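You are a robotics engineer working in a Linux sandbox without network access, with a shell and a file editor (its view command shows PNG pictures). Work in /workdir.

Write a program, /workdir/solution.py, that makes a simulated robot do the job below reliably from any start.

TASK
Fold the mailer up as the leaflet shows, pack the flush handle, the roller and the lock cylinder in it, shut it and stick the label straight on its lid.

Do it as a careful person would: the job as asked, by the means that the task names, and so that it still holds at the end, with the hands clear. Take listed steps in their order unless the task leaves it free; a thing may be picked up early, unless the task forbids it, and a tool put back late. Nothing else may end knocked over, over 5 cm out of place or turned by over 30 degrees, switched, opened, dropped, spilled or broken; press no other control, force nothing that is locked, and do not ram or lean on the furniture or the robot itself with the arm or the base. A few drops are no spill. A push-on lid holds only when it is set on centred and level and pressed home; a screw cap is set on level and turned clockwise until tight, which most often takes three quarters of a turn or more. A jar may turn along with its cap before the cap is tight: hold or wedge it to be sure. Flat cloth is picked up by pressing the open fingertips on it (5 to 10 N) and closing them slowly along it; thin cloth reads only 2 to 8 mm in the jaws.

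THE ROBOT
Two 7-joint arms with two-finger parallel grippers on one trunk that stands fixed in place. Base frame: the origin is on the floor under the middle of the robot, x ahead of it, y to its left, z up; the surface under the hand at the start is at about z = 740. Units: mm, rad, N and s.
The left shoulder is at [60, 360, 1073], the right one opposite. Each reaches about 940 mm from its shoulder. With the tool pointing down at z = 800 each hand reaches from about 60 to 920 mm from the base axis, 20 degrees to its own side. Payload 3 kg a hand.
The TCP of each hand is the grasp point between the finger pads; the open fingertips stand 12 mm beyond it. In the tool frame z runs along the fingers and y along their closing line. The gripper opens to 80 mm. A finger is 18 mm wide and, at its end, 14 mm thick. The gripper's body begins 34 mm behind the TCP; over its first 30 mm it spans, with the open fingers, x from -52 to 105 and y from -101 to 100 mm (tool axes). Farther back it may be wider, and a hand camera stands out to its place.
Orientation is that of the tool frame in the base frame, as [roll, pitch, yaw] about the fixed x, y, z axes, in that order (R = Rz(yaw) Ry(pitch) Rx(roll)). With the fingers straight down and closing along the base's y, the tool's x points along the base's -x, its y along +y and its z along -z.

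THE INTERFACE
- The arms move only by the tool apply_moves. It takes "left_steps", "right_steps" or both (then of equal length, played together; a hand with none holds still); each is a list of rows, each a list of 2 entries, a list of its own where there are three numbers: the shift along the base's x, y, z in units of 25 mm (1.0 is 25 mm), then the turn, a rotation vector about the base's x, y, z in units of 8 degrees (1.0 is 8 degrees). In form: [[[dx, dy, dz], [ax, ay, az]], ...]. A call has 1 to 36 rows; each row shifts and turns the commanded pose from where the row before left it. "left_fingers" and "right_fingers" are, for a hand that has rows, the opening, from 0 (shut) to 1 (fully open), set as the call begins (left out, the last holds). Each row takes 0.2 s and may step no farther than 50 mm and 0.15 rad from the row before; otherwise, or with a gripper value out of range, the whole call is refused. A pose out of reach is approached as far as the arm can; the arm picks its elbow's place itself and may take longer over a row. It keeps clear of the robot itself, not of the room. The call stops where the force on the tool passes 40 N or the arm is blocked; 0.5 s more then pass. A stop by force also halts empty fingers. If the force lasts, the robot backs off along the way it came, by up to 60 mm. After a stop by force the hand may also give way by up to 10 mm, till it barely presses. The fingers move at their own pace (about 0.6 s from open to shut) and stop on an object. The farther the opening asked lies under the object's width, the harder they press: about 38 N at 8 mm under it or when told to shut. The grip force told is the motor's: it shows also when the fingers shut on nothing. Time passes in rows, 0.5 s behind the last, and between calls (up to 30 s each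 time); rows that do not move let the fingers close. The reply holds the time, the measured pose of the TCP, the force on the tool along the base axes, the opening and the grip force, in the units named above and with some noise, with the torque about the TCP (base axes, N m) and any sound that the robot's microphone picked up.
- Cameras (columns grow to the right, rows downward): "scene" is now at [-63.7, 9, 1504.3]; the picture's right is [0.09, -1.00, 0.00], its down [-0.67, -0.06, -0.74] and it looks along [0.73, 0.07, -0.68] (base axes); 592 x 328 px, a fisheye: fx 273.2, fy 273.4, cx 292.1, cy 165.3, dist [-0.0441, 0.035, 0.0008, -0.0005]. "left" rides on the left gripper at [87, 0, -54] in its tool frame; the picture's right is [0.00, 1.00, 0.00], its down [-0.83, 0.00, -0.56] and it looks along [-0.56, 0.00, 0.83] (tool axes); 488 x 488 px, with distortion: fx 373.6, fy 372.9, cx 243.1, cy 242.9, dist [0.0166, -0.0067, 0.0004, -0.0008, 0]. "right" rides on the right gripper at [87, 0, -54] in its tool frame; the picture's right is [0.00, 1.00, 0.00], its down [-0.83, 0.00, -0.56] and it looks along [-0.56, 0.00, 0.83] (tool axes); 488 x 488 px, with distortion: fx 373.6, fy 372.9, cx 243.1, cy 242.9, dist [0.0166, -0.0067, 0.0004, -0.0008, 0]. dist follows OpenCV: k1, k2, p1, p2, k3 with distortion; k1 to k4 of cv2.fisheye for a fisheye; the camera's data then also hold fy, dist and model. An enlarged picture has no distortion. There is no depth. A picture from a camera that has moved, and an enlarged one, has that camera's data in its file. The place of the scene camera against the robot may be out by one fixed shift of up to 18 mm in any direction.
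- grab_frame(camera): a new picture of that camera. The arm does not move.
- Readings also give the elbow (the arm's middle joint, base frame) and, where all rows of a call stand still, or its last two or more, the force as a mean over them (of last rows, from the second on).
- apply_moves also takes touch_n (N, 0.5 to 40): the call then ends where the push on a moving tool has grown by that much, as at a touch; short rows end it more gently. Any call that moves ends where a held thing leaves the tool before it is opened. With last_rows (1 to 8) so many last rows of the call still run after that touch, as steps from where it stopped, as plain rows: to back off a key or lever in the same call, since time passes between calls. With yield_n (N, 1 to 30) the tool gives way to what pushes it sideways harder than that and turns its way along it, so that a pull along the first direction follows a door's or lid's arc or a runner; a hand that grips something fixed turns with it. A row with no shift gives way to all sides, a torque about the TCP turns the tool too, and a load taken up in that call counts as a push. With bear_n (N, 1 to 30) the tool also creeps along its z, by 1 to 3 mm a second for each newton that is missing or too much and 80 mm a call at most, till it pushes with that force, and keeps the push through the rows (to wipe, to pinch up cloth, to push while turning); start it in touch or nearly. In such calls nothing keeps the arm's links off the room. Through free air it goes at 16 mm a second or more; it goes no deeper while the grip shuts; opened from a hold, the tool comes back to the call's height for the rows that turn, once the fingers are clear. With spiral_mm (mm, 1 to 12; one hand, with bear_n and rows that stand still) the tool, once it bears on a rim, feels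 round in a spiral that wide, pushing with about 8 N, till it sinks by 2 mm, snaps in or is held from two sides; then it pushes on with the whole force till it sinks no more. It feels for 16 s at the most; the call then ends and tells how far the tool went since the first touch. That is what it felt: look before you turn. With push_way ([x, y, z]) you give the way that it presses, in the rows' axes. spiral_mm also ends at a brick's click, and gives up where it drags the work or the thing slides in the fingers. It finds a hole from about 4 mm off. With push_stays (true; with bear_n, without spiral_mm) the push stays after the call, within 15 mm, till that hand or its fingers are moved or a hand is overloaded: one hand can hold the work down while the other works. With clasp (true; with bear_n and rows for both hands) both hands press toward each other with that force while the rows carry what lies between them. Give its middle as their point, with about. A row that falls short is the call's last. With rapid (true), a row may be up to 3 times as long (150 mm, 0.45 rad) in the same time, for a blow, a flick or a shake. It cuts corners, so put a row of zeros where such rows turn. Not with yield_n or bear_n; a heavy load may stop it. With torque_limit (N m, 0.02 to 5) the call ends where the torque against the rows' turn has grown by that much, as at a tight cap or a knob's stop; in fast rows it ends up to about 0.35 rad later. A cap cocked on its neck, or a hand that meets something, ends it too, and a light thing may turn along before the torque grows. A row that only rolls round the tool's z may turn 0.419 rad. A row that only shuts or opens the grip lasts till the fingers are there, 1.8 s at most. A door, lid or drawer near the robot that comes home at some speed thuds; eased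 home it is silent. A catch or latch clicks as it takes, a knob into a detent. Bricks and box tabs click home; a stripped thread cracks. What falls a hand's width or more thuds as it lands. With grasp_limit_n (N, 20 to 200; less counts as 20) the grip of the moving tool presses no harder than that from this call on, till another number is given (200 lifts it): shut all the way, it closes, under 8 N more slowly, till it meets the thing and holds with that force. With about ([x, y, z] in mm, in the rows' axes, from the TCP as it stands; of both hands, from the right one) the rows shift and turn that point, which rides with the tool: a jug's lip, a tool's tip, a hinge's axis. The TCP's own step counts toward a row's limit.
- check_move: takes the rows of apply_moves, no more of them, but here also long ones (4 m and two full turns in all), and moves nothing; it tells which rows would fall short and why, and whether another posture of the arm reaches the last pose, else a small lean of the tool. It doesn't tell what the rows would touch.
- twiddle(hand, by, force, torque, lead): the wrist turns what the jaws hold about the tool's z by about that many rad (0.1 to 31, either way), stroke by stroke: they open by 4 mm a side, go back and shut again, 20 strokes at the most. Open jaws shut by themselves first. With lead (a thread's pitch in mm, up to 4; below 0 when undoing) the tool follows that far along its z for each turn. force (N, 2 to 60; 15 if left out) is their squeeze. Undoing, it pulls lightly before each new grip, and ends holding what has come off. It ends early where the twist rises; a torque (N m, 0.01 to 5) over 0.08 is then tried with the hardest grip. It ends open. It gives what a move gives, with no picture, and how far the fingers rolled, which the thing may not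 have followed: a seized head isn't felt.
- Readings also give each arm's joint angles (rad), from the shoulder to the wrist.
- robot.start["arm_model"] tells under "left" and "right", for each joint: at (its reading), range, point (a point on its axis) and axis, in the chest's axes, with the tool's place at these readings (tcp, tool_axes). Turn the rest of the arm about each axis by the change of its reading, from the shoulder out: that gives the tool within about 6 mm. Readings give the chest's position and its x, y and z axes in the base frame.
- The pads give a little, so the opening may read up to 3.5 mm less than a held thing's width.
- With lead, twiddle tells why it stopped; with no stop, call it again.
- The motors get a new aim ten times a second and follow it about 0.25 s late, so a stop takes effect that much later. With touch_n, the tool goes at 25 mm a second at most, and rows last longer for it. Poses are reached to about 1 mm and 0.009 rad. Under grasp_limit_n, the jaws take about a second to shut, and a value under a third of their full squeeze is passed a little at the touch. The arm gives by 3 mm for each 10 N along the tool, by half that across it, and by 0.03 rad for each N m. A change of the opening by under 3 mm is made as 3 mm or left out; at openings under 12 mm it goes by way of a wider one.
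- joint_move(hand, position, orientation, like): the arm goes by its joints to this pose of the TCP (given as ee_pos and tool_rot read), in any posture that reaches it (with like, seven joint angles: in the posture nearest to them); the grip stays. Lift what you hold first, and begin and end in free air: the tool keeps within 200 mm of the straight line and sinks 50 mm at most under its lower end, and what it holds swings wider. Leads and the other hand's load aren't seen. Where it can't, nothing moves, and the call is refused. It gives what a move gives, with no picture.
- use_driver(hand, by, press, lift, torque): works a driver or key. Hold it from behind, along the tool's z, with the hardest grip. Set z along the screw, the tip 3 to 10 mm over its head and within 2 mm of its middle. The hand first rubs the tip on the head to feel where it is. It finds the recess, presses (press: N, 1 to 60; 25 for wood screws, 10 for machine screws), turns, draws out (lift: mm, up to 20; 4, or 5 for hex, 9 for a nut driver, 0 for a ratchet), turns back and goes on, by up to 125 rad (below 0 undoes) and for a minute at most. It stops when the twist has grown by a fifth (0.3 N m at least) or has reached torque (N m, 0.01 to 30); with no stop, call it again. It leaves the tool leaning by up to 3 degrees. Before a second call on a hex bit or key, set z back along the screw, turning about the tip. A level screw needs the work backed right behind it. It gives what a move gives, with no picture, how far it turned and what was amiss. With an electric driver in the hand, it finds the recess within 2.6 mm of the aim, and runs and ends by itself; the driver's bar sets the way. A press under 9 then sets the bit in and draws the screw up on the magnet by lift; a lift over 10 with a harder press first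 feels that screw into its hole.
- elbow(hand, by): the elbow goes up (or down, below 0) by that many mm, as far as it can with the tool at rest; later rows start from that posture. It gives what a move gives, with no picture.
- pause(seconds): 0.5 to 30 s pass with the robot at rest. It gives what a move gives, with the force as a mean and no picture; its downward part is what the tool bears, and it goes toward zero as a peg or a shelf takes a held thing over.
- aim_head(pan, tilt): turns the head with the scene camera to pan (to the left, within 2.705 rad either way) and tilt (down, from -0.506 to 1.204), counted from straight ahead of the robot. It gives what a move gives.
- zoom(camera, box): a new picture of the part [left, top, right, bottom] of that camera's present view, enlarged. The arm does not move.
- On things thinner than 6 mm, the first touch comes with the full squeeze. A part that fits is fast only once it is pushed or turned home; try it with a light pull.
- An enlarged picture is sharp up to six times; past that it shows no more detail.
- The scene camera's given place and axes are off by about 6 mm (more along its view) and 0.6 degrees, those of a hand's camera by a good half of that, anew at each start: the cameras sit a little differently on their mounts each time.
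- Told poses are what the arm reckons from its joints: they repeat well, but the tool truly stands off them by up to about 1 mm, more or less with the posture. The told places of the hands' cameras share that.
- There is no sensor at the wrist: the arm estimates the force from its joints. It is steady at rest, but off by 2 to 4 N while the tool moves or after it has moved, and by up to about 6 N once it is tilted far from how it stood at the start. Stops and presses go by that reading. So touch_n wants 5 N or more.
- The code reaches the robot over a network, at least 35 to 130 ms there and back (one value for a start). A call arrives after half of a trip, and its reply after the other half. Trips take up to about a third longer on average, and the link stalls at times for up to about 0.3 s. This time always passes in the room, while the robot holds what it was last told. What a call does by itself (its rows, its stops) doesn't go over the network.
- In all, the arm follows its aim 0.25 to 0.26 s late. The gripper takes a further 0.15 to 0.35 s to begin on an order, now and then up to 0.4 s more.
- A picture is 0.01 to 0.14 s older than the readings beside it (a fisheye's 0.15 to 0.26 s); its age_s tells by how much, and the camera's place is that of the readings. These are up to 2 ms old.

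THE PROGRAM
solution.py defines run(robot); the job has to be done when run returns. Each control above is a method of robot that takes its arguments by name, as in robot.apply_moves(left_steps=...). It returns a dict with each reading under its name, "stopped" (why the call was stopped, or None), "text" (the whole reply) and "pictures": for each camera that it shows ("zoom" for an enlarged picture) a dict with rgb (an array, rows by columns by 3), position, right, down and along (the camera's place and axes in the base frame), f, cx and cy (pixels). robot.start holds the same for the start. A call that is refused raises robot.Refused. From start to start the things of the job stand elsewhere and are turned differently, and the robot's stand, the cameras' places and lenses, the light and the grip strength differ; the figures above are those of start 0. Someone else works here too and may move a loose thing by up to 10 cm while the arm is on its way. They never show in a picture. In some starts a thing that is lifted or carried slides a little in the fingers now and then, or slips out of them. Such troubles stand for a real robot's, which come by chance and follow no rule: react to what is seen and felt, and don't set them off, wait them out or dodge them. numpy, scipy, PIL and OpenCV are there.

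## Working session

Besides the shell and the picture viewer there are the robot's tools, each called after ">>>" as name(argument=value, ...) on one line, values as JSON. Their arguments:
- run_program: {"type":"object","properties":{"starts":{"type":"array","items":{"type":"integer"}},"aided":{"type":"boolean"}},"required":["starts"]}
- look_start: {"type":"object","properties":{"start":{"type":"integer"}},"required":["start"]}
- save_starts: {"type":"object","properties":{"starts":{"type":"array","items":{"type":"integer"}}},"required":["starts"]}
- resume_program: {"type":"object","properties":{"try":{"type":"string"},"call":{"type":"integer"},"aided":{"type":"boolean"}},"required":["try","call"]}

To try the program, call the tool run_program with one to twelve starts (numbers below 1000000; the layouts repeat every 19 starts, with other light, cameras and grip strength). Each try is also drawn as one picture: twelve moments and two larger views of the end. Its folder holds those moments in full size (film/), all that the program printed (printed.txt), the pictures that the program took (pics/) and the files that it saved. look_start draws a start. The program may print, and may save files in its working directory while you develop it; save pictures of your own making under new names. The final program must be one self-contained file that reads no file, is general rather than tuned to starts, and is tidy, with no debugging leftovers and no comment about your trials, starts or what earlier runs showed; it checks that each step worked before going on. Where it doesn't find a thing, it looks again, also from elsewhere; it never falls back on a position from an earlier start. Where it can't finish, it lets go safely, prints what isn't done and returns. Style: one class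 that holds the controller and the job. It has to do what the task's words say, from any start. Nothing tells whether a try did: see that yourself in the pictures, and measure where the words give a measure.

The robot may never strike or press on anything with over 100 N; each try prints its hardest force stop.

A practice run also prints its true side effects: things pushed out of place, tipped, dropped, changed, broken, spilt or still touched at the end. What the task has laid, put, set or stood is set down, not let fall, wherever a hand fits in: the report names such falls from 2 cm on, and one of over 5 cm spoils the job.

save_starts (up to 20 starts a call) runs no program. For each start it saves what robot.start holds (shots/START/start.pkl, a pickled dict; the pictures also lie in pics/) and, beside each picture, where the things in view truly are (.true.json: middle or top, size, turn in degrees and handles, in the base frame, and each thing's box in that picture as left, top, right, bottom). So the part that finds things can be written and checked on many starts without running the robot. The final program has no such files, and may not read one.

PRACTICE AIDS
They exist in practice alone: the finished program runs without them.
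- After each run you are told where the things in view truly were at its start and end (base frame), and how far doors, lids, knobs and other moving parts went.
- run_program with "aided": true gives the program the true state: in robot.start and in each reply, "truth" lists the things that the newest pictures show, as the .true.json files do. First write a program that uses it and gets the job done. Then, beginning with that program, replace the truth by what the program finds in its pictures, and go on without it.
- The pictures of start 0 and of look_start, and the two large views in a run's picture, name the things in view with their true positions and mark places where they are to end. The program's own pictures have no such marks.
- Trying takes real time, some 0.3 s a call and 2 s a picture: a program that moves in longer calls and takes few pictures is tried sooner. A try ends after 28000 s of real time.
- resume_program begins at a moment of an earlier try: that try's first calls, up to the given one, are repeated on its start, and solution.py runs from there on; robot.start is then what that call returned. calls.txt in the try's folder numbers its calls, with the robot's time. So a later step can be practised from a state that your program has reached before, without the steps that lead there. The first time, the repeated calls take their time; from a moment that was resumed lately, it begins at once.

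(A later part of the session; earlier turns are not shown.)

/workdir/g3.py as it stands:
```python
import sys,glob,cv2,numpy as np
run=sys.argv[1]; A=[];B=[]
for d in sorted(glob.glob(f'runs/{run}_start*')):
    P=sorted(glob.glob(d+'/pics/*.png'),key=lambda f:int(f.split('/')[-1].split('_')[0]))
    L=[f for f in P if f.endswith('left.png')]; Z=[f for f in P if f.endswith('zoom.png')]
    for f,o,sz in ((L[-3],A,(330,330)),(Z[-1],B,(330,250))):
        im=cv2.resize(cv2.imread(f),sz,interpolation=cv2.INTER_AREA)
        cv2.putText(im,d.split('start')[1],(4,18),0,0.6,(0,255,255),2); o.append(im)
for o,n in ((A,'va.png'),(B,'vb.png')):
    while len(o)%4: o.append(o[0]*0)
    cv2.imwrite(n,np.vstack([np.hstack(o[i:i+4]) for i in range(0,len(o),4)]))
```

>>> run_program(starts=[7614,666013,9518,9505,9517,9508,9503,9512,9514,9519,9527,9513], aided=false)

```text
start 7614: the program ran to its end; ended at 1228 s after 592 calls; force stops 1, the hardest at 40 N; side effects: none; picture: runs/123_start7614/film.png
truly, at the start (base frame, mm): mailer middle [374.0, -122.0, 741.0], turned -94.0 degrees; flush handle middle [553.0, 147.0, 748.0], turned -97.0 degrees; mailer inside top [378.0, -122.0, 743.0], turned -94.0 degrees; roller middle [328.0, 180.0, 748.0], turned 45.0 degrees; lock cylinder middle [436.0, 212.0, 747.0], turned -56.0 degrees; label middle [406.0, -482.0, 815.0], turned -69.0 degrees; mailer left lid wing middle [554.0, -17.0, 741.0], turned to 0.0 degrees (shut 90.0, open 0.0); mailer left inner wall middle [390.0, 81.0, 741.0], turned to 0.0 degrees (shut 90.0, open 0.0); mailer left back ear middle [469.0, 1.0, 741.0], turned to 0.0 degrees (shut 90.0, open 0.0); mailer left wall top middle [388.0, 49.0, 741.0], turned to 0.0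 degrees (shut 90.0, open 0.0); leaflet middle [785.0, -140.0, 873.0], turned -97.0 degrees; mailer right lid wing middle [536.0, -253.0, 741.0], turned to 0.0 degrees (shut 90.0, open 0.0); mailer left outer wall middle [385.0, 16.0, 741.0], turned to 0.0 degrees (shut 90.0, open 0.0); mailer tuck flap middle [625.0, -141.0, 741.0], turned to -0.0 degrees (shut 90.0, open 0.0); mailer right back ear middle [449.0, -258.0, 741.0], turned to 0.0 degrees (shut 90.0, open 0.0); mailer lid middle [544.0, -135.0, 741.0], turned to -0.0 degrees (shut 90.0, open 0.0)
truly, at the end (base frame, mm): mailer middle [401.0, -20.0, 741.0], turned -93.0 degrees; label middle [401.0, -37.0, 800.0], turned -93.0 degrees; label feeder middle [441.0, -468.0, 777.0], turned -69.0 degrees; folded blue work t-shirt middle [458.0, 480.0, 769.0], turned -89.0 degrees; folded blue work t-shirt middle [453.0, 482.0, 749.0], turned -91.0 degrees; mailer right wall top middle [396.0, -125.0, 801.0], turned to 86.9 degrees (shut 90.0, open 0.0); mailer right outer wall middle [395.0, -128.0, 771.0], turned to 89.5 degrees (shut 90.0, open 0.0); mailer left wall top middle [407.0, 86.0, 801.0], turned to 89.3 degrees (shut 90.0, open 0.0); mailer right inner wall middle [396.0, -121.0, 772.0], turned to 92.4 degrees (shut 90.0, open 0.0); mailer right lid wing middle [397.0, -117.0, 776.0], turned to 89.1 degrees (shut 90.0, open 0.0); mailer right front ear middle [364.0, -123.0, 770.0], turned to 89.5 degrees (shut 90.0, open 0.0); mailer left outer wall middle [407.0, 89.0, 771.0], turned to 89.5 degrees (shut 90.0, open 0.0); mailer left inner wall middle [406.0, 82.0, 772.0], turned to 90.0 degrees (shut 90.0, open 0.0); mailer left lid wing middle [407.0, 77.0, 777.0], turned to 89.9 degrees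 (shut 90.0, open 0.0); mailer left front ear middle [375.0, 87.0, 770.0], turned to 89.5 degrees (shut 90.0, open 0.0); louvre slat middle [461.0, -745.0, 764.0], turned -90.0 degrees
truly, parts that move: mailer left lid wing turns from 90 (shut) to 0 (open) degrees: 0 at the start, -8.7 to 151.4 on the way, 89.9 at the end; mailer left inner wall turns from 90 (shut) to 0 (open) degrees: 0 at the start, 0 to 154.2 on the way, 90 at the end; mailer left back ear turns from 90 (shut) to 0 (open) degrees: 0 at the start, 0 to 145.6 on the way, 89.5 at the end; mailer left wall top turns from 90 (shut) to 0 (open) degrees: 0 at the start, 0 to 91.1 on the way, 89.3 at the end; mailer right lid wing turns from 90 (shut) to 0 (open) degrees: 0 at the start, -0.2 to 150 on the way, 89.1 at the end; mailer left outer wall turns from 90 (shut) to 0 (open) degrees: 0 at the start, -1.5 to 90.5 on the way, 89.5 at the end; mailer tuck flap turns from 90 (shut) to 0 (open) degrees: -0 at the start, -0 to 114.5 on the way, 88.1 at the end; mailer right back ear turns from 90 (shut) to 0 (open) degrees: 0 at the start, 0 to 145.6 on the way, 89.5 at the end

start 666013: the program ran to its end; ended at 1187 s after 562 calls; force stops 0; side effects: none; picture: runs/123_start666013/film.png
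truly, at the start (base frame, mm): mailer middle [402.0, -124.0, 741.0], turned -78.0 degrees; flush handle middle [367.0, 139.0, 748.0], turned -1.0 degrees; mailer inside top [406.0, -124.0, 743.0], turned -78.0 degrees; roller middle [604.0, 124.0, 748.0], turned 54.0 degrees; lock cylinder middle [515.0, 182.0, 747.0], turned -84.0 degrees; label middle [478.0, -473.0, 815.0], turned -118.0 degrees; mailer right lid wing middle [594.0, -205.0, 741.0], turned to 0.0 degrees (shut 90.0, open 0.0); label feeder middle [512.0, -491.0, 777.0], turned -118.0 degrees; mailer right back ear middle [511.0, -234.0, 741.0], turned to 0.0 degrees (shut 90.0, open 0.0); mailer right inner wall middle [444.0, -323.0, 741.0], turned to 0.0 degrees (shut 90.0, open 0.0); mailer right wall top middle [437.0, -292.0, 741.0], turned to 0.0 degrees (shut 90.0, open 0.0); mailer right outer wall middle [430.0, -260.0, 741.0], turned to 0.0 degrees (shut 90.0, open 0.0); mailer left lid wing middle [545.0, 27.0, 741.0], turned to 0.0 degrees (shut 90.0, open 0.0); leaflet middle [832.0, -103.0, 873.0], turned -73.0 degrees; mailer lid middle [568.0, -89.0, 741.0], turned to -0.0 degrees (shut 90.0, open 0.0); mailer left back ear middle [458.0, 20.0, 741.0], turned to 0.0 degrees (shut 90.0, open 0.0)
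truly, at the end (base frame, mm): mailer middle [406.0, -23.0, 741.0], turned -97.0 degrees; label middle [403.0, -43.0, 800.0], turned -98.0 degrees; label feeder middle [511.0, -491.0, 777.0], turned -118.0 degrees; folded blue work t-shirt middle [508.0, 480.0, 769.0], turned -89.0 degrees; folded blue work t-shirt middle [503.0, 482.0, 749.0], turned -91.0 degrees; mailer right wall top middle [393.0, -127.0, 801.0], turned to 86.5 degrees (shut 90.0, open 0.0); mailer right outer wall middle [392.0, -130.0, 771.0], turned to 89.5 degrees (shut 90.0, open 0.0); mailer left wall top middle [419.0, 82.0, 801.0], turned to 87.3 degrees (shut 90.0, open 0.0); mailer right inner wall middle [393.0, -123.0, 772.0], turned to 92.8 degrees (shut 90.0, open 0.0); mailer right lid wing middle [394.0, -119.0, 776.0], turned to 89.0 degrees (shut 90.0, open 0.0); mailer left outer wall middle [419.0, 85.0, 771.0], turned to 89.5 degrees (shut 90.0, open 0.0); mailer right front ear middle [361.0, -123.0, 770.0], turned to 89.5 degrees (shut 90.0, open 0.0); louvre slat middle [481.0, -745.0, 764.0], turned -90.0 degrees; mailer left inner wall middle [419.0, 78.0, 772.0], turned to 92.0 degrees (shut 90.0, open 0.0); louvre slat middle [451.0, -745.0, 764.0], turned -90.0 degrees; louvre slat middle [511.0, -745.0, 764.0], turned -90.0 degrees
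truly, parts that move: mailer right lid wing turns from 90 (shut) to 0 (open) degrees: 0 at the start, -0.1 to 149.1 on the way, 89 at the end; mailer right back ear turns from 90 (shut) to 0 (open) degrees: 0 at the start, 0 to 147.5 on the way, 89.5 at the end; mailer right inner wall turns from 90 (shut) to 0 (open) degrees: 0 at the start, 0 to 154.3 on the way, 92.8 at the end; mailer right wall top turns from 90 (shut) to 0 (open) degrees: 0 at the start, 0 to 89 on the way, 86.5 at the end; mailer right outer wall turns from 90 (shut) to 0 (open) degrees: 0 at the start, -6.3 to 90.4 on the way, 89.5 at the end; mailer left lid wing turns from 90 (shut) to 0 (open) degrees: 0 at the start, -8.3 to 152.7 on the way, 90.8 at the end; mailer lid turns from 90 (shut) to 0 (open) degrees: -0 at the start, -89 to 91.5 on the way, 91.5 at the end; mailer left back ear turns from 90 (shut) to 0 (open) degrees: 0 at the start, 0 to 146.5 on the way, 89.5 at the end

start 9518: the program ran to its end; ended at 1185 s after 579 calls; force stops 0; side effects: none; picture: runs/123_start9518/film.png
truly, at the start (base frame, mm): mailer middle [516.0, -83.0, 741.0], turned -71.0 degrees; flush handle middle [670.0, 201.0, 748.0], turned 27.0 degrees; mailer inside top [520.0, -82.0, 743.0], turned -71.0 degrees; roller middle [457.0, 225.0, 748.0], turned 106.0 degrees; lock cylinder middle [528.0, 199.0, 747.0], turned -114.0 degrees; label middle [619.0, -436.0, 815.0], turned -55.0 degrees; mailer left inner wall middle [450.0, 109.0, 741.0], turned to 0.0 degrees (shut 90.0, open 0.0); mailer left wall top middle [460.0, 79.0, 741.0], turned to 0.0 degrees (shut 90.0, open 0.0); mailer left back ear middle [554.0, 67.0, 741.0], turned to 0.0 degrees (shut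 90.0, open 0.0); mailer left outer wall middle [471.0, 48.0, 741.0], turned to 0.0 degrees (shut 90.0, open 0.0); mailer right front ear middle [478.0, -233.0, 741.0], turned to -0.0 degrees (shut 90.0, open 0.0); mailer right outer wall middle [561.0, -213.0, 741.0], turned to 0.0 degrees (shut 90.0, open 0.0); mailer right wall top middle [571.0, -244.0, 741.0], turned to 0.0 degrees (shut 90.0, open 0.0); mailer left lid wing middle [639.0, 85.0, 741.0], turned to 0.0 degrees (shut 90.0, open 0.0); mailer front wall middle [435.0, -111.0, 741.0], turned to 0.0 degrees (shut 90.0, open 0.0); mailer right inner wall middle [582.0, -275.0, 741.0], turned to 0.0 degrees (shut 90.0, open 0.0)
truly, at the end (base frame, mm): mailer middle [463.0, -29.0, 741.0], turned -98.0 degrees; label middle [462.0, -49.0, 800.0], turned -99.0 degrees; folded blue work t-shirt middle [558.0, 530.0, 769.0], turned -89.0 degrees; label feeder middle [650.0, -414.0, 777.0], turned -55.0 degrees; folded blue work t-shirt middle [553.0, 532.0, 749.0], turned -91.0 degrees; louvre slat middle [471.0, -695.0, 764.0], turned -90.0 degrees; louvre slat middle [501.0, -695.0, 764.0], turned -90.0 degrees; louvre slat middle [441.0, -695.0, 764.0], turned -90.0 degrees; louvre slat middle [531.0, -695.0, 764.0], turned -90.0 degrees; mailer right wall top middle [448.0, -133.0, 801.0], turned to 86.9 degrees (shut 90.0, open 0.0); louvre slat middle [411.0, -695.0, 764.0], turned -90.0 degrees; louvre slat middle [561.0, -695.0, 764.0], turned -90.0 degrees; louvre slat middle [381.0, -695.0, 764.0], turned -90.0 degrees; mailer right outer wall middle [448.0, -136.0, 771.0], turned to 89.5 degrees (shut 90.0, open 0.0); mailer right inner wall middle [449.0, -129.0, 772.0], turned to 92.4 degrees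 (shut 90.0, open 0.0); mailer right lid wing middle [450.0, -125.0, 776.0], turned to 89.5 degrees (shut 90.0, open 0.0)
truly, parts that move: mailer left inner wall turns from 90 (shut) to 0 (open) degrees: 0 at the start, 0 to 154.3 on the way, 91.7 at the end; mailer left wall top turns from 90 (shut) to 0 (open) degrees: 0 at the start, -1.2 to 89.5 on the way, 87.5 at the end; mailer left back ear turns from 90 (shut) to 0 (open) degrees: 0 at the start, 0 to 145.3 on the way, 89.5 at the end; mailer left outer wall turns from 90 (shut) to 0 (open) degrees: 0 at the start, -0.3 to 90.5 on the way, 89.5 at the end; mailer right front ear turns from 90 (shut) to 0 (open) degrees: -0 at the start, -9.4 to 137.9 on the way, 89.5 at the end; mailer right outer wall turns from 90 (shut) to 0 (open) degrees: 0 at the start, -6.5 to 90.5 on the way, 89.5 at the end; mailer right wall top turns from 90 (shut) to 0 (open) degrees: 0 at the start, -0.9 to 89.2 on the way, 86.9 at the end; mailer left lid wing turns from 90 (shut) to 0 (open) degrees: 0 at the start, -8.5 to 153.1 on the way, 90.9 at the end
Trouble in creasing the right inner wall: not folded far enough: right inner

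start 9505: the program ran to its end; ended at 1179 s after 588 calls; force stops 2, the hardest at 40 N; side effects: none; picture: runs/123_start9505/film.png
truly, at the start (base frame, mm): mailer middle [345.0, -52.0, 741.0], turned -109.0 degrees; flush handle middle [593.0, 179.0, 748.0], turned -5.0 degrees; mailer inside top [349.0, -54.0, 743.0], turned -109.0 degrees; roller middle [427.0, 229.0, 748.0], turned -27.0 degrees; lock cylinder middle [317.0, 222.0, 747.0], turned -117.0 degrees; label middle [473.0, -422.0, 815.0], turned -61.0 degrees; mailer left inner wall middle [412.0, 139.0, 741.0], turned to 0.0 degrees (shut 90.0, open 0.0); mailer lid middle [506.0, -108.0, 741.0], turned to -0.0 degrees (shut 90.0, open 0.0); mailer right lid wing middle [468.0, -221.0, 741.0], turned to 0.0 degrees (shut 90.0, open 0.0); mailer left wall top middle [401.0, 109.0, 741.0], turned to 0.0 degrees (shut 90.0, open 0.0); mailer tuck flap middle [583.0, -135.0, 741.0], turned to -0.0 degrees (shut 90.0, open 0.0); mailer left back ear middle [468.0, 42.0, 741.0], turned to 0.0 degrees (shut 90.0, open 0.0); mailer left outer wall middle [390.0, 78.0, 741.0], turned to 0.0 degrees (shut 90.0, open 0.0); mailer back wall middle [427.0, -81.0, 741.0], turned to -0.0 degrees (shut 90.0, open 0.0); mailer right back ear middle [383.0, -203.0, 741.0], turned to 0.0 degrees (shut 90.0, open 0.0); mailer left lid wing middle [546.0, 3.0, 741.0], turned to 0.0 degrees (shut 90.0, open 0.0)
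truly, at the end (base frame, mm): mailer middle [439.0, -9.0, 741.0], turned -97.0 degrees; label middle [436.0, -29.0, 800.0], turned -96.0 degrees; label feeder middle [506.0, -404.0, 777.0], turned -61.0 degrees; folded blue work t-shirt middle [458.0, 580.0, 769.0], turned -89.0 degrees; folded blue work t-shirt middle [453.0, 582.0, 749.0], turned -91.0 degrees; louvre slat middle [461.0, -645.0, 764.0], turned -90.0 degrees; louvre slat middle [431.0, -645.0, 764.0], turned -90.0 degrees; louvre slat middle [401.0, -645.0, 764.0], turned -90.0 degrees; white keeper strip middle [521.0, -640.0, 746.0], turned -1.0 degrees; louvre slat middle [371.0, -645.0, 764.0], turned -90.0 degrees; white keeper strip middle [573.0, -640.0, 746.0], turned 1.0 degrees; louvre slat middle [341.0, -645.0, 764.0], turned -90.0 degrees; mailer right wall top middle [427.0, -114.0, 801.0], turned to 86.2 degrees (shut 90.0, open 0.0); mailer left wall top middle [451.0, 95.0, 801.0], turned to 88.0 degrees (shut 90.0, open 0.0); louvre slat middle [311.0, -645.0, 764.0], turned -90.0 degrees; mailer right outer wall middle [427.0, -117.0, 771.0], turned to 89.5 degrees (shut 90.0, open 0.0)
truly, parts that move: mailer left inner wall turns from 90 (shut) to 0 (open) degrees: 0 at the start, 0 to 154.2 on the way, 91.2 at the end; mailer lid turns from 90 (shut) to 0 (open) degrees: -0 at the start, -89.4 to 91.5 on the way, 91.5 at the end; mailer right lid wing turns from 90 (shut) to 0 (open) degrees: 0 at the start, 0 to 150.4 on the way, 89.1 at the end; mailer left wall top turns from 90 (shut) to 0 (open) degrees: 0 at the start, 0 to 90 on the way, 88 at the end; mailer tuck flap turns from 90 (shut) to 0 (open) degrees: -0 at the start, -0.9 to 114.8 on the way, 88.1 at the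 end; mailer left back ear turns from 90 (shut) to 0 (open) degrees: 0 at the start, -0.1 to 145.1 on the way, 89.5 at the end; mailer left outer wall turns from 90 (shut) to 0 (open) degrees: 0 at the start, -1.1 to 90.6 on the way, 89.5 at the end; mailer back wall turns from 90 (shut) to 0 (open) degrees: -0 at the start, -0.1 to 91.3 on the way, 90.9 at the end
Trouble in folding the right back ear: stopped in row 8 (right hand): the force on the tool passed its limit at 40 N (the readings are from after the stop); the commanded pose is now the measured one

start 9517: the program ran to its end; ended at 1186 s after 579 calls; force stops 0; side effects: none; picture: runs/123_start9517/film.png
truly, at the start (base frame, mm): mailer middle [392.0, -113.0, 741.0], turned -82.0 degrees; flush handle middle [463.0, 198.0, 748.0], turned 80.0 degrees; mailer inside top [396.0, -113.0, 743.0], turned -82.0 degrees; roller middle [356.0, 238.0, 748.0], turned 171.0 degrees; lock cylinder middle [331.0, 166.0, 747.0], turned -86.0 degrees; label middle [480.0, -429.0, 815.0], turned -72.0 degrees; mailer right lid wing middle [578.0, -207.0, 741.0], turned to 0.0 degrees (shut 90.0, open 0.0); mailer right back ear middle [494.0, -230.0, 741.0], turned to 0.0 degrees (shut 90.0, open 0.0); label feeder middle [517.0, -417.0, 777.0], turned -72.0 degrees; mailer lid middle [560.0, -89.0, 741.0], turned to -0.0 degrees (shut 90.0, open 0.0); mailer right wall top middle [416.0, -283.0, 741.0], turned to 0.0 degrees (shut 90.0, open 0.0); mailer right outer wall middle [411.0, -250.0, 741.0], turned to 0.0 degrees (shut 90.0, open 0.0); mailer tuck flap middle [640.0, -78.0, 741.0], turned to -0.0 degrees (shut 90.0, open 0.0); mailer right inner wall middle [420.0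, -314.0, 741.0], turned to 0.0 degrees (shut 90.0, open 0.0); mailer back wall middle [477.0, -101.0, 741.0], turned to -0.0 degrees (shut 90.0, open 0.0); mailer left lid wing middle [544.0, 28.0, 741.0], turned to 0.0 degrees (shut 90.0, open 0.0)
truly, at the end (base frame, mm): mailer middle [409.0, -6.0, 741.0], turned -95.0 degrees; label middle [410.0, -20.0, 800.0], turned -95.0 degrees; label feeder middle [517.0, -417.0, 777.0], turned -72.0 degrees; folded blue work t-shirt middle [458.0, 530.0, 769.0], turned -89.0 degrees; folded blue work t-shirt middle [453.0, 532.0, 749.0], turned -91.0 degrees; mailer right wall top middle [400.0, -111.0, 801.0], turned to 86.7 degrees (shut 90.0, open 0.0); mailer left wall top middle [417.0, 99.0, 801.0], turned to 87.4 degrees (shut 90.0, open 0.0); louvre slat middle [461.0, -695.0, 764.0], turned -90.0 degrees; louvre slat middle [431.0, -695.0, 764.0], turned -90.0 degrees; mailer right outer wall middle [400.0, -114.0, 771.0], turned to 89.5 degrees (shut 90.0, open 0.0); mailer left outer wall middle [418.0, 102.0, 771.0], turned to 89.5 degrees (shut 90.0, open 0.0); louvre slat middle [401.0, -695.0, 764.0], turned -90.0 degrees; white keeper strip middle [521.0, -690.0, 746.0], turned -1.0 degrees; mailer right inner wall middle [400.0, -107.0, 772.0], turned to 92.6 degrees (shut 90.0, open 0.0); mailer right lid wing middle [401.0, -103.0, 776.0], turned to 89.0 degrees (shut 90.0, open 0.0); mailer left inner wall middle [417.0, 95.0, 772.0], turned to 91.8 degrees (shut 90.0, open 0.0)
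truly, parts that move: mailer right lid wing turns from 90 (shut) to 0 (open) degrees: 0 at the start, 0 to 149.9 on the way, 89 at the end; mailer right back ear turns from 90 (shut) to 0 (open) degrees: 0 at the start, 0 to 147.5 on the way, 89.5 at the end; mailer lid turns from 90 (shut) to 0 (open) degrees: -0 at the start, -89.4 to 91.5 on the way, 91.5 at the end; mailer right wall top turns from 90 (shut) to 0 (open) degrees: 0 at the start, 0 to 88.9 on the way, 86.7 at the end; mailer right outer wall turns from 90 (shut) to 0 (open) degrees: 0 at the start, -3.8 to 90.5 on the way, 89.5 at the end; mailer tuck flap turns from 90 (shut) to 0 (open) degrees: -0 at the start, -1 to 113.9 on the way, 88.1 at the end; mailer right inner wall turns from 90 (shut) to 0 (open) degrees: 0 at the start, 0 to 154.3 on the way, 92.6 at the end; mailer back wall turns from 90 (shut) to 0 (open) degrees: -0 at the start, -0 to 91.3 on the way, 90.9 at the end

start 9508: the program ran to its end; ended at 1121 s after 555 calls; force stops 0; side effects: none; picture: runs/123_start9508/film.png
truly, at the start (base frame, mm): mailer middle [393.0, -132.0, 741.0], turned -101.0 degrees; flush handle middle [630.0, 127.0, 748.0], turned -119.0 degrees; mailer inside top [397.0, -133.0, 743.0], turned -101.0 degrees; roller middle [360.0, 135.0, 748.0], turned 61.0 degrees; lock cylinder middle [544.0, 58.0, 747.0], turned -77.0 degrees; label middle [608.0, -498.0, 815.0], turned -80.0 degrees; mailer left inner wall middle [434.0, 67.0, 741.0], turned to 0.0 degrees (shut 90.0, open 0.0); mailer left wall top middle [427.0, 35.0, 741.0], turned to 0.0 degrees (shut 90.0, open 0.0); mailer left outer wall middle [421.0, 3.0, 741.0], turned to 0.0 degrees (shut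 90.0, open 0.0); mailer left back ear middle [502.0, -22.0, 741.0], turned to 0.0 degrees (shut 90.0, open 0.0); mailer right back ear middle [451.0, -276.0, 741.0], turned to 0.0 degrees (shut 90.0, open 0.0); mailer right wall top middle [359.0, -300.0, 741.0], turned to 0.0 degrees (shut 90.0, open 0.0); mailer right inner wall middle [353.0, -331.0, 741.0], turned to 0.0 degrees (shut 90.0, open 0.0); mailer right outer wall middle [366.0, -267.0, 741.0], turned to 0.0 degrees (shut 90.0, open 0.0); mailer left front ear middle [336.0, 12.0, 741.0], turned to -0.0 degrees (shut 90.0, open 0.0); mailer left lid wing middle [585.0, -50.0, 741.0], turned to 0.0 degrees (shut 90.0, open 0.0)
truly, at the end (base frame, mm): mailer middle [450.0, -36.0, 741.0], turned -93.0 degrees; label middle [451.0, -60.0, 800.0], turned -93.0 degrees; folded blue work t-shirt middle [508.0, 480.0, 769.0], turned -89.0 degrees; folded blue work t-shirt middle [503.0, 482.0, 749.0], turned -91.0 degrees; label feeder middle [646.0, -492.0, 777.0], turned -80.0 degrees; mailer right wall top middle [445.0, -141.0, 801.0], turned to 87.5 degrees (shut 90.0, open 0.0); mailer right outer wall middle [444.0, -145.0, 771.0], turned to 89.5 degrees (shut 90.0, open 0.0); mailer right inner wall middle [445.0, -137.0, 772.0], turned to 91.8 degrees (shut 90.0, open 0.0); mailer right lid wing middle [446.0, -133.0, 776.0], turned to 89.0 degrees (shut 90.0, open 0.0); mailer right front ear middle [413.0, -139.0, 770.0], turned to 89.5 degrees (shut 90.0, open 0.0); louvre slat middle [481.0, -745.0, 764.0], turned -90.0 degrees; mailer left wall top middle [456.0, 69.0, 801.0], turned to 87.8 degrees (shut 90.0, open 0.0); louvre slat middle [451.0, -745.0, 764.0], turned -90.0 degrees;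 louvre slat middle [511.0, -745.0, 764.0], turned -90.0 degrees; louvre slat middle [421.0, -745.0, 764.0], turned -90.0 degrees; louvre slat middle [391.0, -745.0, 764.0], turned -90.0 degrees
truly, parts that move: mailer left inner wall turns from 90 (shut) to 0 (open) degrees: 0 at the start, 0 to 154.3 on the way, 91.4 at the end; mailer left wall top turns from 90 (shut) to 0 (open) degrees: 0 at the start, 0 to 89.9 on the way, 87.8 at the end; mailer left outer wall turns from 90 (shut) to 0 (open) degrees: 0 at the start, -1.5 to 90.5 on the way, 89.5 at the end; mailer left back ear turns from 90 (shut) to 0 (open) degrees: 0 at the start, 0 to 145.1 on the way, 89.5 at the end; mailer right back ear turns from 90 (shut) to 0 (open) degrees: 0 at the start, 0 to 146.3 on the way, 89.5 at the end; mailer right wall top turns from 90 (shut) to 0 (open) degrees: 0 at the start, 0 to 89.7 on the way, 87.5 at the end; mailer right inner wall turns from 90 (shut) to 0 (open) degrees: 0 at the start, 0 to 154.3 on the way, 91.8 at the end; mailer right outer wall turns from 90 (shut) to 0 (open) degrees: 0 at the start, -7.6 to 90.4 on the way, 89.5 at the end

start 9503: the program ran to its end; ended at 1208 s after 576 calls; force stops 0; side effects: none; picture: runs/123_start9503/film.png
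truly, at the start (base frame, mm): mailer middle [476.0, -72.0, 741.0], turned 133.0 degrees; flush handle middle [442.0, 304.0, 748.0], turned -145.0 degrees; mailer inside top [473.0, -75.0, 743.0], turned 133.0 degrees; roller middle [336.0, 264.0, 748.0], turned 96.0 degrees; lock cylinder middle [551.0, 307.0, 747.0], turned -66.0 degrees; label middle [354.0, -407.0, 815.0], turned -86.0 degrees; mailer left outer wall middle [570.0, -174.0, 741.0], turned to -0.0 degrees (shut 90.0, open 0.0); mailer left wall top middle [592.0, -198.0, 741.0], turned to 0.0 degrees (shut 90.0, open 0.0); mailer left inner wall middle [614.0, -221.0, 741.0], turned to 0.0 degrees (shut 90.0, open 0.0); mailer left front ear middle [626.0, -110.0, 741.0], turned to -0.0 degrees (shut 90.0, open 0.0); mailer left back ear middle [502.0, -225.0, 741.0], turned to 0.0 degrees (shut 90.0, open 0.0); mailer front wall middle [539.0, -14.0, 741.0], turned to 0.0 degrees (shut 90.0, open 0.0); mailer back wall middle [413.0, -131.0, 741.0], turned to -0.0 degrees (shut 90.0, open 0.0); mailer left lid wing middle [431.0, -276.0, 741.0], turned to 0.0 degrees (shut 90.0, open 0.0); mailer right front ear middle [450.0, 81.0, 741.0], turned to -0.0 degrees (shut 90.0, open 0.0); mailer lid middle [351.0, -188.0, 741.0], turned to -0.0 degrees (shut 90.0, open 0.0)
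truly, at the end (base frame, mm): mailer middle [465.0, -12.0, 741.0], turned -101.0 degrees; label middle [461.0, -32.0, 800.0], turned -101.0 degrees; label feeder middle [392.0, -405.0, 777.0], turned -86.0 degrees; folded blue work t-shirt middle [508.0, 580.0, 769.0], turned -89.0 degrees; folded blue work t-shirt middle [503.0, 582.0, 749.0], turned -91.0 degrees; louvre slat middle [481.0, -645.0, 764.0], turned -90.0 degrees; louvre slat middle [451.0, -645.0, 764.0], turned -90.0 degrees; louvre slat middle [511.0, -645.0, 764.0], turned -90.0 degrees; louvre slat middle [421.0, -645.0, 764.0], turned -90.0 degrees; louvre slat middle [391.0, -645.0, 764.0], turned -90.0 degrees; white keeper strip middle [571.0, -640.0, 746.0], turned -1.0 degrees; louvre slat middle [361.0, -645.0, 764.0], turned -90.0 degrees; louvre slat middle [331.0, -645.0, 764.0], turned -90.0 degrees; mailer right wall top middle [445.0, -116.0, 801.0], turned to 86.9 degrees (shut 90.0, open 0.0); white keeper strip middle [623.0, -640.0, 746.0], turned 1.0 degrees; mailer left wall top middle [485.0, 91.0, 801.0], turned to 87.8 degrees (shut 90.0, open 0.0)
truly, parts that move: mailer left outer wall turns from 90 (shut) to 0 (open) degrees: -0 at the start, -0.7 to 90.5 on the way, 89.5 at the end; mailer left wall top turns from 90 (shut) to 0 (open) degrees: 0 at the start, 0 to 89.9 on the way, 87.8 at the end; mailer left inner wall turns from 90 (shut) to 0 (open) degrees: 0 at the start, 0 to 154.2 on the way, 91.4 at the end; mailer left front ear turns from 90 (shut) to 0 (open) degrees: -0 at the start, -97.3 to 137.7 on the way, 89.5 at the end; mailer left back ear turns from 90 (shut) to 0 (open) degrees: 0 at the start, 0 to 145.4 on the way, 89.5 at the end; mailer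 front wall turns from 90 (shut) to 0 (open) degrees: 0 at the start, 0 to 141.3 on the way, 89.5 at the end; mailer back wall turns from 90 (shut) to 0 (open) degrees: -0 at the start, -0.2 to 91.3 on the way, 90.9 at the end; mailer left lid wing turns from 90 (shut) to 0 (open) degrees: 0 at the start, -7.9 to 151 on the way, 89.8 at the end

start 9512: the program ran to its end; ended at 1212 s after 564 calls; force stops 1, the hardest at 40 N; side effects: none; picture: runs/123_start9512/film.png
truly, at the start (base frame, mm): mailer middle [455.0, 38.0, 741.0], turned 170.0 degrees; flush handle middle [520.0, 229.0, 748.0], turned 95.0 degrees; mailer inside top [454.0, 34.0, 743.0], turned 170.0 degrees; roller middle [632.0, 227.0, 748.0], turned -18.0 degrees; lock cylinder middle [430.0, 285.0, 747.0], turned -82.0 degrees; label middle [429.0, -385.0, 815.0], turned -90.0 degrees; mailer left lid wing middle [542.0, -151.0, 741.0], turned to 0.0 degrees (shut 90.0, open 0.0); mailer lid middle [426.0, -130.0, 741.0], turned to -0.0 degrees (shut 90.0, open 0.0); mailer tuck flap middle [412.0, -210.0, 741.0], turned to -0.0 degrees (shut 90.0, open 0.0); mailer left back ear middle [568.0, -68.0, 741.0], turned to 0.0 degrees (shut 90.0, open 0.0); mailer back wall middle [440.0, -47.0, 741.0], turned to -0.0 degrees (shut 90.0, open 0.0); mailer front wall middle [470.0, 122.0, 741.0], turned to 0.0 degrees (shut 90.0, open 0.0); label feeder middle [467.0, -385.0, 777.0], turned -90.0 degrees; mailer left outer wall middle [591.0, 14.0, 741.0], turned to -0.0 degrees (shut 90.0, open 0.0); mailer right lid wing middle [309.0, -110.0, 741.0], turned to 0.0 degrees (shut 90.0, open 0.0); mailer right front ear middle [342.0, 144.0, 741.0], turned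 to -0.0 degrees (shut 90.0, open 0.0)
truly, at the end (base frame, mm): mailer middle [424.0, -1.0, 741.0], turned -99.0 degrees; label middle [424.0, -19.0, 800.0], turned -99.0 degrees; label feeder middle [467.0, -385.0, 777.0], turned -90.0 degrees; folded blue work t-shirt middle [458.0, 580.0, 769.0], turned -89.0 degrees; folded blue work t-shirt middle [453.0, 582.0, 749.0], turned -91.0 degrees; louvre slat middle [461.0, -645.0, 764.0], turned -90.0 degrees; louvre slat middle [431.0, -645.0, 764.0], turned -90.0 degrees; louvre slat middle [401.0, -645.0, 764.0], turned -90.0 degrees; white keeper strip middle [521.0, -640.0, 746.0], turned -1.0 degrees; louvre slat middle [371.0, -645.0, 764.0], turned -90.0 degrees; white keeper strip middle [573.0, -640.0, 746.0], turned 1.0 degrees; mailer left wall top middle [440.0, 103.0, 801.0], turned to 87.9 degrees (shut 90.0, open 0.0); louvre slat middle [341.0, -645.0, 764.0], turned -90.0 degrees; mailer right wall top middle [409.0, -105.0, 801.0], turned to 86.8 degrees (shut 90.0, open 0.0); mailer left outer wall middle [441.0, 106.0, 771.0], turned to 89.5 degrees (shut 90.0, open 0.0); louvre slat middle [311.0, -645.0, 764.0], turned -90.0 degrees
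truly, parts that move: mailer left lid wing turns from 90 (shut) to 0 (open) degrees: 0 at the start, -7.3 to 150.3 on the way, 89.3 at the end; mailer lid turns from 90 (shut) to 0 (open) degrees: -0 at the start, -89.6 to 91.5 on the way, 91.5 at the end; mailer tuck flap turns from 90 (shut) to 0 (open) degrees: -0 at the start, -1.2 to 113.8 on the way, 88.1 at the end; mailer left back ear turns from 90 (shut) to 0 (open) degrees: 0 at the start, 0 to 145 on the way, 89.5 at the end; mailer back wall turns from 90 (shut) to 0 (open) degrees: -0 at the start, -0.1 to 91.3 on the way, 90.9 at the end; mailer front wall turns from 90 (shut) to 0 (open) degrees: 0 at the start, 0 to 142.2 on the way, 89.5 at the end; mailer left outer wall turns from 90 (shut) to 0 (open) degrees: -0 at the start, -1.8 to 90.5 on the way, 89.5 at the end; mailer right lid wing turns from 90 (shut) to 0 (open) degrees: 0 at the start, 0 to 149.5 on the way, 89 at the end

start 9514: the program ran to its end; ended at 1215 s after 593 calls; force stops 0; side effects: none; picture: runs/123_start9514/film.png
truly, at the start (base frame, mm): mailer middle [374.0, -122.0, 741.0], turned -94.0 degrees; flush handle middle [553.0, 147.0, 748.0], turned -96.0 degrees; mailer inside top [378.0, -122.0, 743.0], turned -94.0 degrees; roller middle [328.0, 180.0, 748.0], turned 45.0 degrees; lock cylinder middle [436.0, 212.0, 747.0], turned -56.0 degrees; label middle [406.0, -482.0, 815.0], turned -69.0 degrees; label feeder middle [441.0, -468.0, 777.0], turned -69.0 degrees; mailer left inner wall middle [390.0, 81.0, 741.0], turned to 0.0 degrees (shut 90.0, open 0.0); mailer left wall top middle [388.0, 49.0, 741.0], turned to 0.0 degrees (shut 90.0, open 0.0); mailer left back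 ear middle [469.0, 1.0, 741.0], turned to 0.0 degrees (shut 90.0, open 0.0); mailer right lid wing middle [536.0, -253.0, 741.0], turned to 0.0 degrees (shut 90.0, open 0.0); mailer right back ear middle [449.0, -258.0, 741.0], turned to 0.0 degrees (shut 90.0, open 0.0); mailer left lid wing middle [554.0, -17.0, 741.0], turned to 0.0 degrees (shut 90.0, open 0.0); mailer left outer wall middle [385.0, 16.0, 741.0], turned to 0.0 degrees (shut 90.0, open 0.0); mailer right inner wall middle [359.0, -324.0, 741.0], turned to 0.0 degrees (shut 90.0, open 0.0); mailer right wall top middle [361.0, -292.0, 741.0], turned to 0.0 degrees (shut 90.0, open 0.0)
truly, at the end (base frame, mm): mailer middle [397.0, -29.0, 741.0], turned -93.0 degrees; label middle [398.0, -46.0, 800.0], turned -93.0 degrees; label feeder middle [441.0, -468.0, 777.0], turned -69.0 degrees; folded blue work t-shirt middle [458.0, 480.0, 769.0], turned -89.0 degrees; folded blue work t-shirt middle [453.0, 482.0, 749.0], turned -91.0 degrees; mailer right wall top middle [392.0, -134.0, 801.0], turned to 86.5 degrees (shut 90.0, open 0.0); mailer right outer wall middle [392.0, -137.0, 771.0], turned to 89.5 degrees (shut 90.0, open 0.0); mailer right inner wall middle [392.0, -130.0, 772.0], turned to 92.8 degrees (shut 90.0, open 0.0); mailer right lid wing middle [393.0, -126.0, 776.0], turned to 89.1 degrees (shut 90.0, open 0.0); mailer left wall top middle [402.0, 76.0, 801.0], turned to 87.6 degrees (shut 90.0, open 0.0); mailer right front ear middle [360.0, -132.0, 770.0], turned to 89.5 degrees (shut 90.0, open 0.0); louvre slat middle [461.0, -745.0, 764.0], turned -90.0 degrees; louvre slat middle [431.0, -745.0, 764.0], turned -90.0 degrees; mailer left outer wall middle [402.0,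 80.0, 771.0], turned to 89.5 degrees (shut 90.0, open 0.0); white keeper strip middle [521.0, -740.0, 746.0], turned -1.0 degrees; louvre slat middle [401.0, -745.0, 764.0], turned -90.0 degrees
truly, parts that move: mailer left inner wall turns from 90 (shut) to 0 (open) degrees: 0 at the start, 0 to 154.2 on the way, 91.6 at the end; mailer left wall top turns from 90 (shut) to 0 (open) degrees: 0 at the start, 0 to 89.5 on the way, 87.6 at the end; mailer left back ear turns from 90 (shut) to 0 (open) degrees: 0 at the start, 0 to 146.5 on the way, 89.5 at the end; mailer right lid wing turns from 90 (shut) to 0 (open) degrees: 0 at the start, 0 to 150.8 on the way, 89.1 at the end; mailer right back ear turns from 90 (shut) to 0 (open) degrees: 0 at the start, 0 to 147.9 on the way, 89.5 at the end; mailer left lid wing turns from 90 (shut) to 0 (open) degrees: 0 at the start, -7.5 to 152.2 on the way, 90.5 at the end; mailer left outer wall turns from 90 (shut) to 0 (open) degrees: 0 at the start, -0.8 to 90.5 on the way, 89.5 at the end; mailer right inner wall turns from 90 (shut) to 0 (open) degrees: 0 at the start, 0 to 154.3 on the way, 92.8 at the end

start 9519: the program ran to its end; ended at 1201 s after 575 calls; force stops 0; side effects: none; picture: runs/123_start9519/film.png
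truly, at the start (base frame, mm): mailer middle [426.0, -71.0, 741.0], turned -112.0 degrees; flush handle middle [552.0, 188.0, 748.0], turned 176.0 degrees; mailer inside top [429.0, -72.0, 743.0], turned -112.0 degrees; roller middle [304.0, 232.0, 748.0], turned -121.0 degrees; lock cylinder middle [402.0, 248.0, 747.0], turned -85.0 degrees; label middle [359.0, -407.0, 815.0], turned -96.0 degrees; mailer left inner wall middle [500.0, 118.0, 741.0], turned to 0.0 degrees (shut 90.0, open 0.0); mailer left wall top middle [488.0, 88.0, 741.0], turned to 0.0 degrees (shut 90.0, open 0.0); mailer left outer wall middle [476.0, 57.0, 741.0], turned to 0.0 degrees (shut 90.0, open 0.0); mailer right lid wing middle [541.0, -244.0, 741.0], turned to 0.0 degrees (shut 90.0, open 0.0); mailer left front ear middle [394.0, 81.0, 741.0], turned to -0.0 degrees (shut 90.0, open 0.0); mailer lid middle [584.0, -134.0, 741.0], turned to -0.0 degrees (shut 90.0, open 0.0); mailer right back ear middle [457.0, -223.0, 741.0], turned to 0.0 degrees (shut 90.0, open 0.0); mailer tuck flap middle [659.0, -163.0, 741.0], turned to -0.0 degrees (shut 90.0, open 0.0); mailer back wall middle [506.0, -103.0, 741.0], turned to -0.0 degrees (shut 90.0, open 0.0); mailer left back ear middle [552.0, 19.0, 741.0], turned to 0.0 degrees (shut 90.0, open 0.0)
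truly, at the end (base frame, mm): mailer middle [420.0, -32.0, 741.0], turned -93.0 degrees; label middle [426.0, -47.0, 800.0], turned -93.0 degrees; label feeder middle [397.0, -411.0, 777.0], turned -96.0 degrees; folded blue work t-shirt middle [458.0, 580.0, 769.0], turned -89.0 degrees; folded blue work t-shirt middle [453.0, 582.0, 749.0], turned -91.0 degrees; louvre slat middle [461.0, -645.0, 764.0], turned -90.0 degrees; louvre slat middle [431.0, -645.0, 764.0], turned -90.0 degrees; louvre slat middle [401.0, -645.0, 764.0], turned -90.0 degrees; white keeper strip middle [521.0, -640.0, 746.0], turned -1.0 degrees; louvre slat middle [371.0, -645.0, 764.0], turned -90.0 degrees; white keeper strip middle [573.0, -640.0, 746.0], turned 1.0 degrees; louvre slat middle [341.0, -645.0, 764.0], turned -90.0 degrees; louvre slat middle [311.0, -645.0, 764.0], turned -90.0 degrees; mailer right wall top middle [415.0, -137.0, 801.0], turned to 86.9 degrees (shut 90.0, open 0.0); louvre slat middle [281.0, -645.0, 764.0], turned -90.0 degrees; mailer right outer wall middle [415.0, -141.0, 771.0], turned to 89.5 degrees (shut 90.0, open 0.0)
truly, parts that move: mailer left inner wall turns from 90 (shut) to 0 (open) degrees: 0 at the start, 0 to 154.3 on the way, 91.7 at the end; mailer left wall top turns from 90 (shut) to 0 (open) degrees: 0 at the start, 0 to 89.6 on the way, 87.6 at the end; mailer left outer wall turns from 90 (shut) to 0 (open) degrees: 0 at the start, -1 to 90.5 on the way, 89.5 at the end; mailer right lid wing turns from 90 (shut) to 0 (open) degrees: 0 at the start, 0 to 149.5 on the way, 89 at the end; mailer left front ear turns from 90 (shut) to 0 (open) degrees: -0 at the start, -96.7 to 138.1 on the way, 89.5 at the end; mailer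 lid turns from 90 (shut) to 0 (open) degrees: -0 at the start, -89.4 to 91.5 on the way, 91.5 at the end; mailer right back ear turns from 90 (shut) to 0 (open) degrees: 0 at the start, 0 to 144.3 on the way, 89.5 at the end; mailer tuck flap turns from 90 (shut) to 0 (open) degrees: -0 at the start, -0.8 to 113.9 on the way, 88.1 at the end

start 9527: the program ran to its end; ended at 1126 s after 562 calls; force stops 0; side effects: none; picture: runs/123_start9527/film.png
truly, at the start (base frame, mm): mailer middle [393.0, -132.0, 741.0], turned -101.0 degrees; flush handle middle [630.0, 128.0, 748.0], turned -118.0 degrees; mailer inside top [397.0, -133.0, 743.0], turned -101.0 degrees; roller middle [360.0, 135.0, 748.0], turned 61.0 degrees; lock cylinder middle [544.0, 58.0, 747.0], turned -77.0 degrees; label middle [609.0, -498.0, 815.0], turned -80.0 degrees; mailer left inner wall middle [434.0, 67.0, 741.0], turned to 0.0 degrees (shut 90.0, open 0.0); mailer right lid wing middle [538.0, -282.0, 741.0], turned to 0.0 degrees (shut 90.0, open 0.0); mailer left back ear middle [502.0, -22.0, 741.0], turned to 0.0 degrees (shut 90.0, open 0.0); mailer left wall top middle [427.0, 35.0, 741.0], turned to 0.0 degrees (shut 90.0, open 0.0); mailer right back ear middle [451.0, -276.0, 741.0], turned to 0.0 degrees (shut 90.0, open 0.0); mailer left lid wing middle [585.0, -50.0, 741.0], turned to 0.0 degrees (shut 90.0, open 0.0); mailer left outer wall middle [421.0, 3.0, 741.0], turned to 0.0 degrees (shut 90.0, open 0.0); label feeder middle [646.0, -491.0, 777.0], turned -80.0 degrees; mailer right inner wall middle [353.0, -331.0, 741.0], turned to 0.0 degrees (shut 90.0, open 0.0); mailer right wall top middle [360.0, -300.0, 741.0], turned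 to 0.0 degrees (shut 90.0, open 0.0)
truly, at the end (base frame, mm): mailer middle [468.0, -40.0, 741.0], turned -98.0 degrees; label middle [467.0, -61.0, 800.0], turned -98.0 degrees; folded blue work t-shirt middle [508.0, 480.0, 769.0], turned -89.0 degrees; folded blue work t-shirt middle [503.0, 482.0, 749.0], turned -91.0 degrees; label feeder middle [646.0, -491.0, 777.0], turned -80.0 degrees; mailer right wall top middle [454.0, -144.0, 801.0], turned to 86.7 degrees (shut 90.0, open 0.0); mailer right outer wall middle [453.0, -148.0, 771.0], turned to 89.5 degrees (shut 90.0, open 0.0); mailer right inner wall middle [454.0, -141.0, 772.0], turned to 92.6 degrees (shut 90.0, open 0.0); mailer right lid wing middle [455.0, -136.0, 776.0], turned to 89.9 degrees (shut 90.0, open 0.0); mailer right front ear middle [422.0, -140.0, 770.0], turned to 89.5 degrees (shut 90.0, open 0.0); louvre slat middle [481.0, -745.0, 764.0], turned -90.0 degrees; louvre slat middle [451.0, -745.0, 764.0], turned -90.0 degrees; louvre slat middle [511.0, -745.0, 764.0], turned -90.0 degrees; louvre slat middle [421.0, -745.0, 764.0], turned -90.0 degrees; mailer left wall top middle [483.0, 64.0, 801.0], turned to 88.3 degrees (shut 90.0, open 0.0); louvre slat middle [391.0, -745.0, 764.0], turned -90.0 degrees
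truly, parts that move: mailer left inner wall turns from 90 (shut) to 0 (open) degrees: 0 at the start, 0 to 154.3 on the way, 90.9 at the end; mailer right lid wing turns from 90 (shut) to 0 (open) degrees: 0 at the start, 0 to 151.5 on the way, 89.9 at the end; mailer left back ear turns from 90 (shut) to 0 (open) degrees: 0 at the start, 0 to 144.7 on the way, 89.5 at the end; mailer left wall top turns from 90 (shut) to 0 (open) degrees: 0 at the start, 0 to 90.3 on the way, 88.3 at the end; mailer right back ear turns from 90 (shut) to 0 (open) degrees: 0 at the start, 0 to 147.6 on the way, 89.5 at the end; mailer left lid wing turns from 90 (shut) to 0 (open) degrees: 0 at the start, -9 to 151.1 on the way, 89.5 at the end; mailer left outer wall turns from 90 (shut) to 0 (open) degrees: 0 at the start, -0.9 to 90.5 on the way, 89.5 at the end; mailer right inner wall turns from 90 (shut) to 0 (open) degrees: 0 at the start, 0 to 154.3 on the way, 92.6 at the end

start 9513: the program ran to its end; ended at 1113 s after 540 calls; force stops 0; side effects: none; picture: runs/123_start9513/film.png
truly, at the start (base frame, mm): mailer middle [434.0, 32.0, 741.0], turned -126.0 degrees; flush handle middle [716.0, 241.0, 748.0], turned -165.0 degrees; mailer inside top [437.0, 30.0, 743.0], turned -126.0 degrees; roller middle [340.0, 270.0, 748.0], turned 30.0 degrees; lock cylinder middle [427.0, 263.0, 747.0], turned -80.0 degrees; label middle [405.0, -416.0, 815.0], turned -93.0 degrees; mailer lid middle [571.0, -69.0, 741.0], turned to -0.0 degrees (shut 90.0, open 0.0); mailer right lid wing middle [502.0, -165.0, 741.0], turned to 0.0 degrees (shut 90.0, open 0.0); mailer tuck flap middle [637.0, -117.0, 741.0], turned to -0.0 degrees (shut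 90.0, open 0.0); mailer back wall middle [504.0, -19.0, 741.0], turned to -0.0 degrees (shut 90.0, open 0.0); mailer right back ear middle [425.0, -123.0, 741.0], turned to 0.0 degrees (shut 90.0, open 0.0); mailer left lid wing middle [642.0, 26.0, 741.0], turned to 0.0 degrees (shut 90.0, open 0.0); leaflet middle [807.0, -132.0, 873.0], turned -99.0 degrees; mailer left inner wall middle [554.0, 196.0, 741.0], turned to 0.0 degrees (shut 90.0, open 0.0); mailer left front ear middle [443.0, 187.0, 741.0], turned to -0.0 degrees (shut 90.0, open 0.0); mailer right outer wall middle [352.0, -79.0, 741.0], turned to -0.0 degrees (shut 90.0, open 0.0)
truly, at the end (base frame, mm): mailer middle [422.0, -14.0, 741.0], turned -96.0 degrees; label middle [421.0, -33.0, 800.0], turned -96.0 degrees; label feeder middle [443.0, -418.0, 777.0], turned -93.0 degrees; folded blue work t-shirt middle [508.0, 580.0, 769.0], turned -89.0 degrees; folded blue work t-shirt middle [503.0, 582.0, 749.0], turned -91.0 degrees; louvre slat middle [481.0, -645.0, 764.0], turned -90.0 degrees; louvre slat middle [451.0, -645.0, 764.0], turned -90.0 degrees; louvre slat middle [511.0, -645.0, 764.0], turned -90.0 degrees; louvre slat middle [421.0, -645.0, 764.0], turned -90.0 degrees; louvre slat middle [391.0, -645.0, 764.0], turned -90.0 degrees; white keeper strip middle [571.0, -640.0, 746.0], turned -1.0 degrees; louvre slat middle [361.0, -645.0, 764.0], turned -90.0 degrees; louvre slat middle [331.0, -645.0, 764.0], turned -90.0 degrees; mailer right wall top middle [412.0, -119.0, 801.0], turned to 86.7 degrees (shut 90.0, open 0.0); white keeper strip middle [623.0, -640.0, 746.0], turned 1.0 degrees; mailer left wall top middle [432.0, 90.0, 801.0], turned to 87.3 degrees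 (shut 90.0, open 0.0)
truly, parts that move: mailer lid turns from 90 (shut) to 0 (open) degrees: -0 at the start, -89 to 91.5 on the way, 91.5 at the end; mailer right lid wing turns from 90 (shut) to 0 (open) degrees: 0 at the start, 0 to 149.2 on the way, 89 at the end; mailer tuck flap turns from 90 (shut) to 0 (open) degrees: -0 at the start, -1.9 to 113.9 on the way, 88.1 at the end; mailer back wall turns from 90 (shut) to 0 (open) degrees: -0 at the start, -0 to 91.3 on the way, 90.9 at the end; mailer right back ear turns from 90 (shut) to 0 (open) degrees: 0 at the start, 0 to 145.9 on the way, 89.5 at the end; mailer left lid wing turns from 90 (shut) to 0 (open) degrees: 0 at the start, -6.5 to 150.8 on the way, 89.6 at the end; mailer left inner wall turns from 90 (shut) to 0 (open) degrees: 0 at the start, 0 to 154.3 on the way, 91.9 at the end; mailer left front ear turns from 90 (shut) to 0 (open) degrees: -0 at the start, -96.9 to 137.8 on the way, 89.5 at the end
```

```bash
cd /workdir && cmp solution.py final_v11.py && echo same && python3 g3.py 123 && ls -la va.png vb.png && wc solution.py
```

```text
same
-rw-r--r-- 1 agent agent 1630400 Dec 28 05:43 va.png
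-rw-r--r-- 1 agent agent 1192321 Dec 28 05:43 vb.png
  2089  12831 108037 solution.py
```

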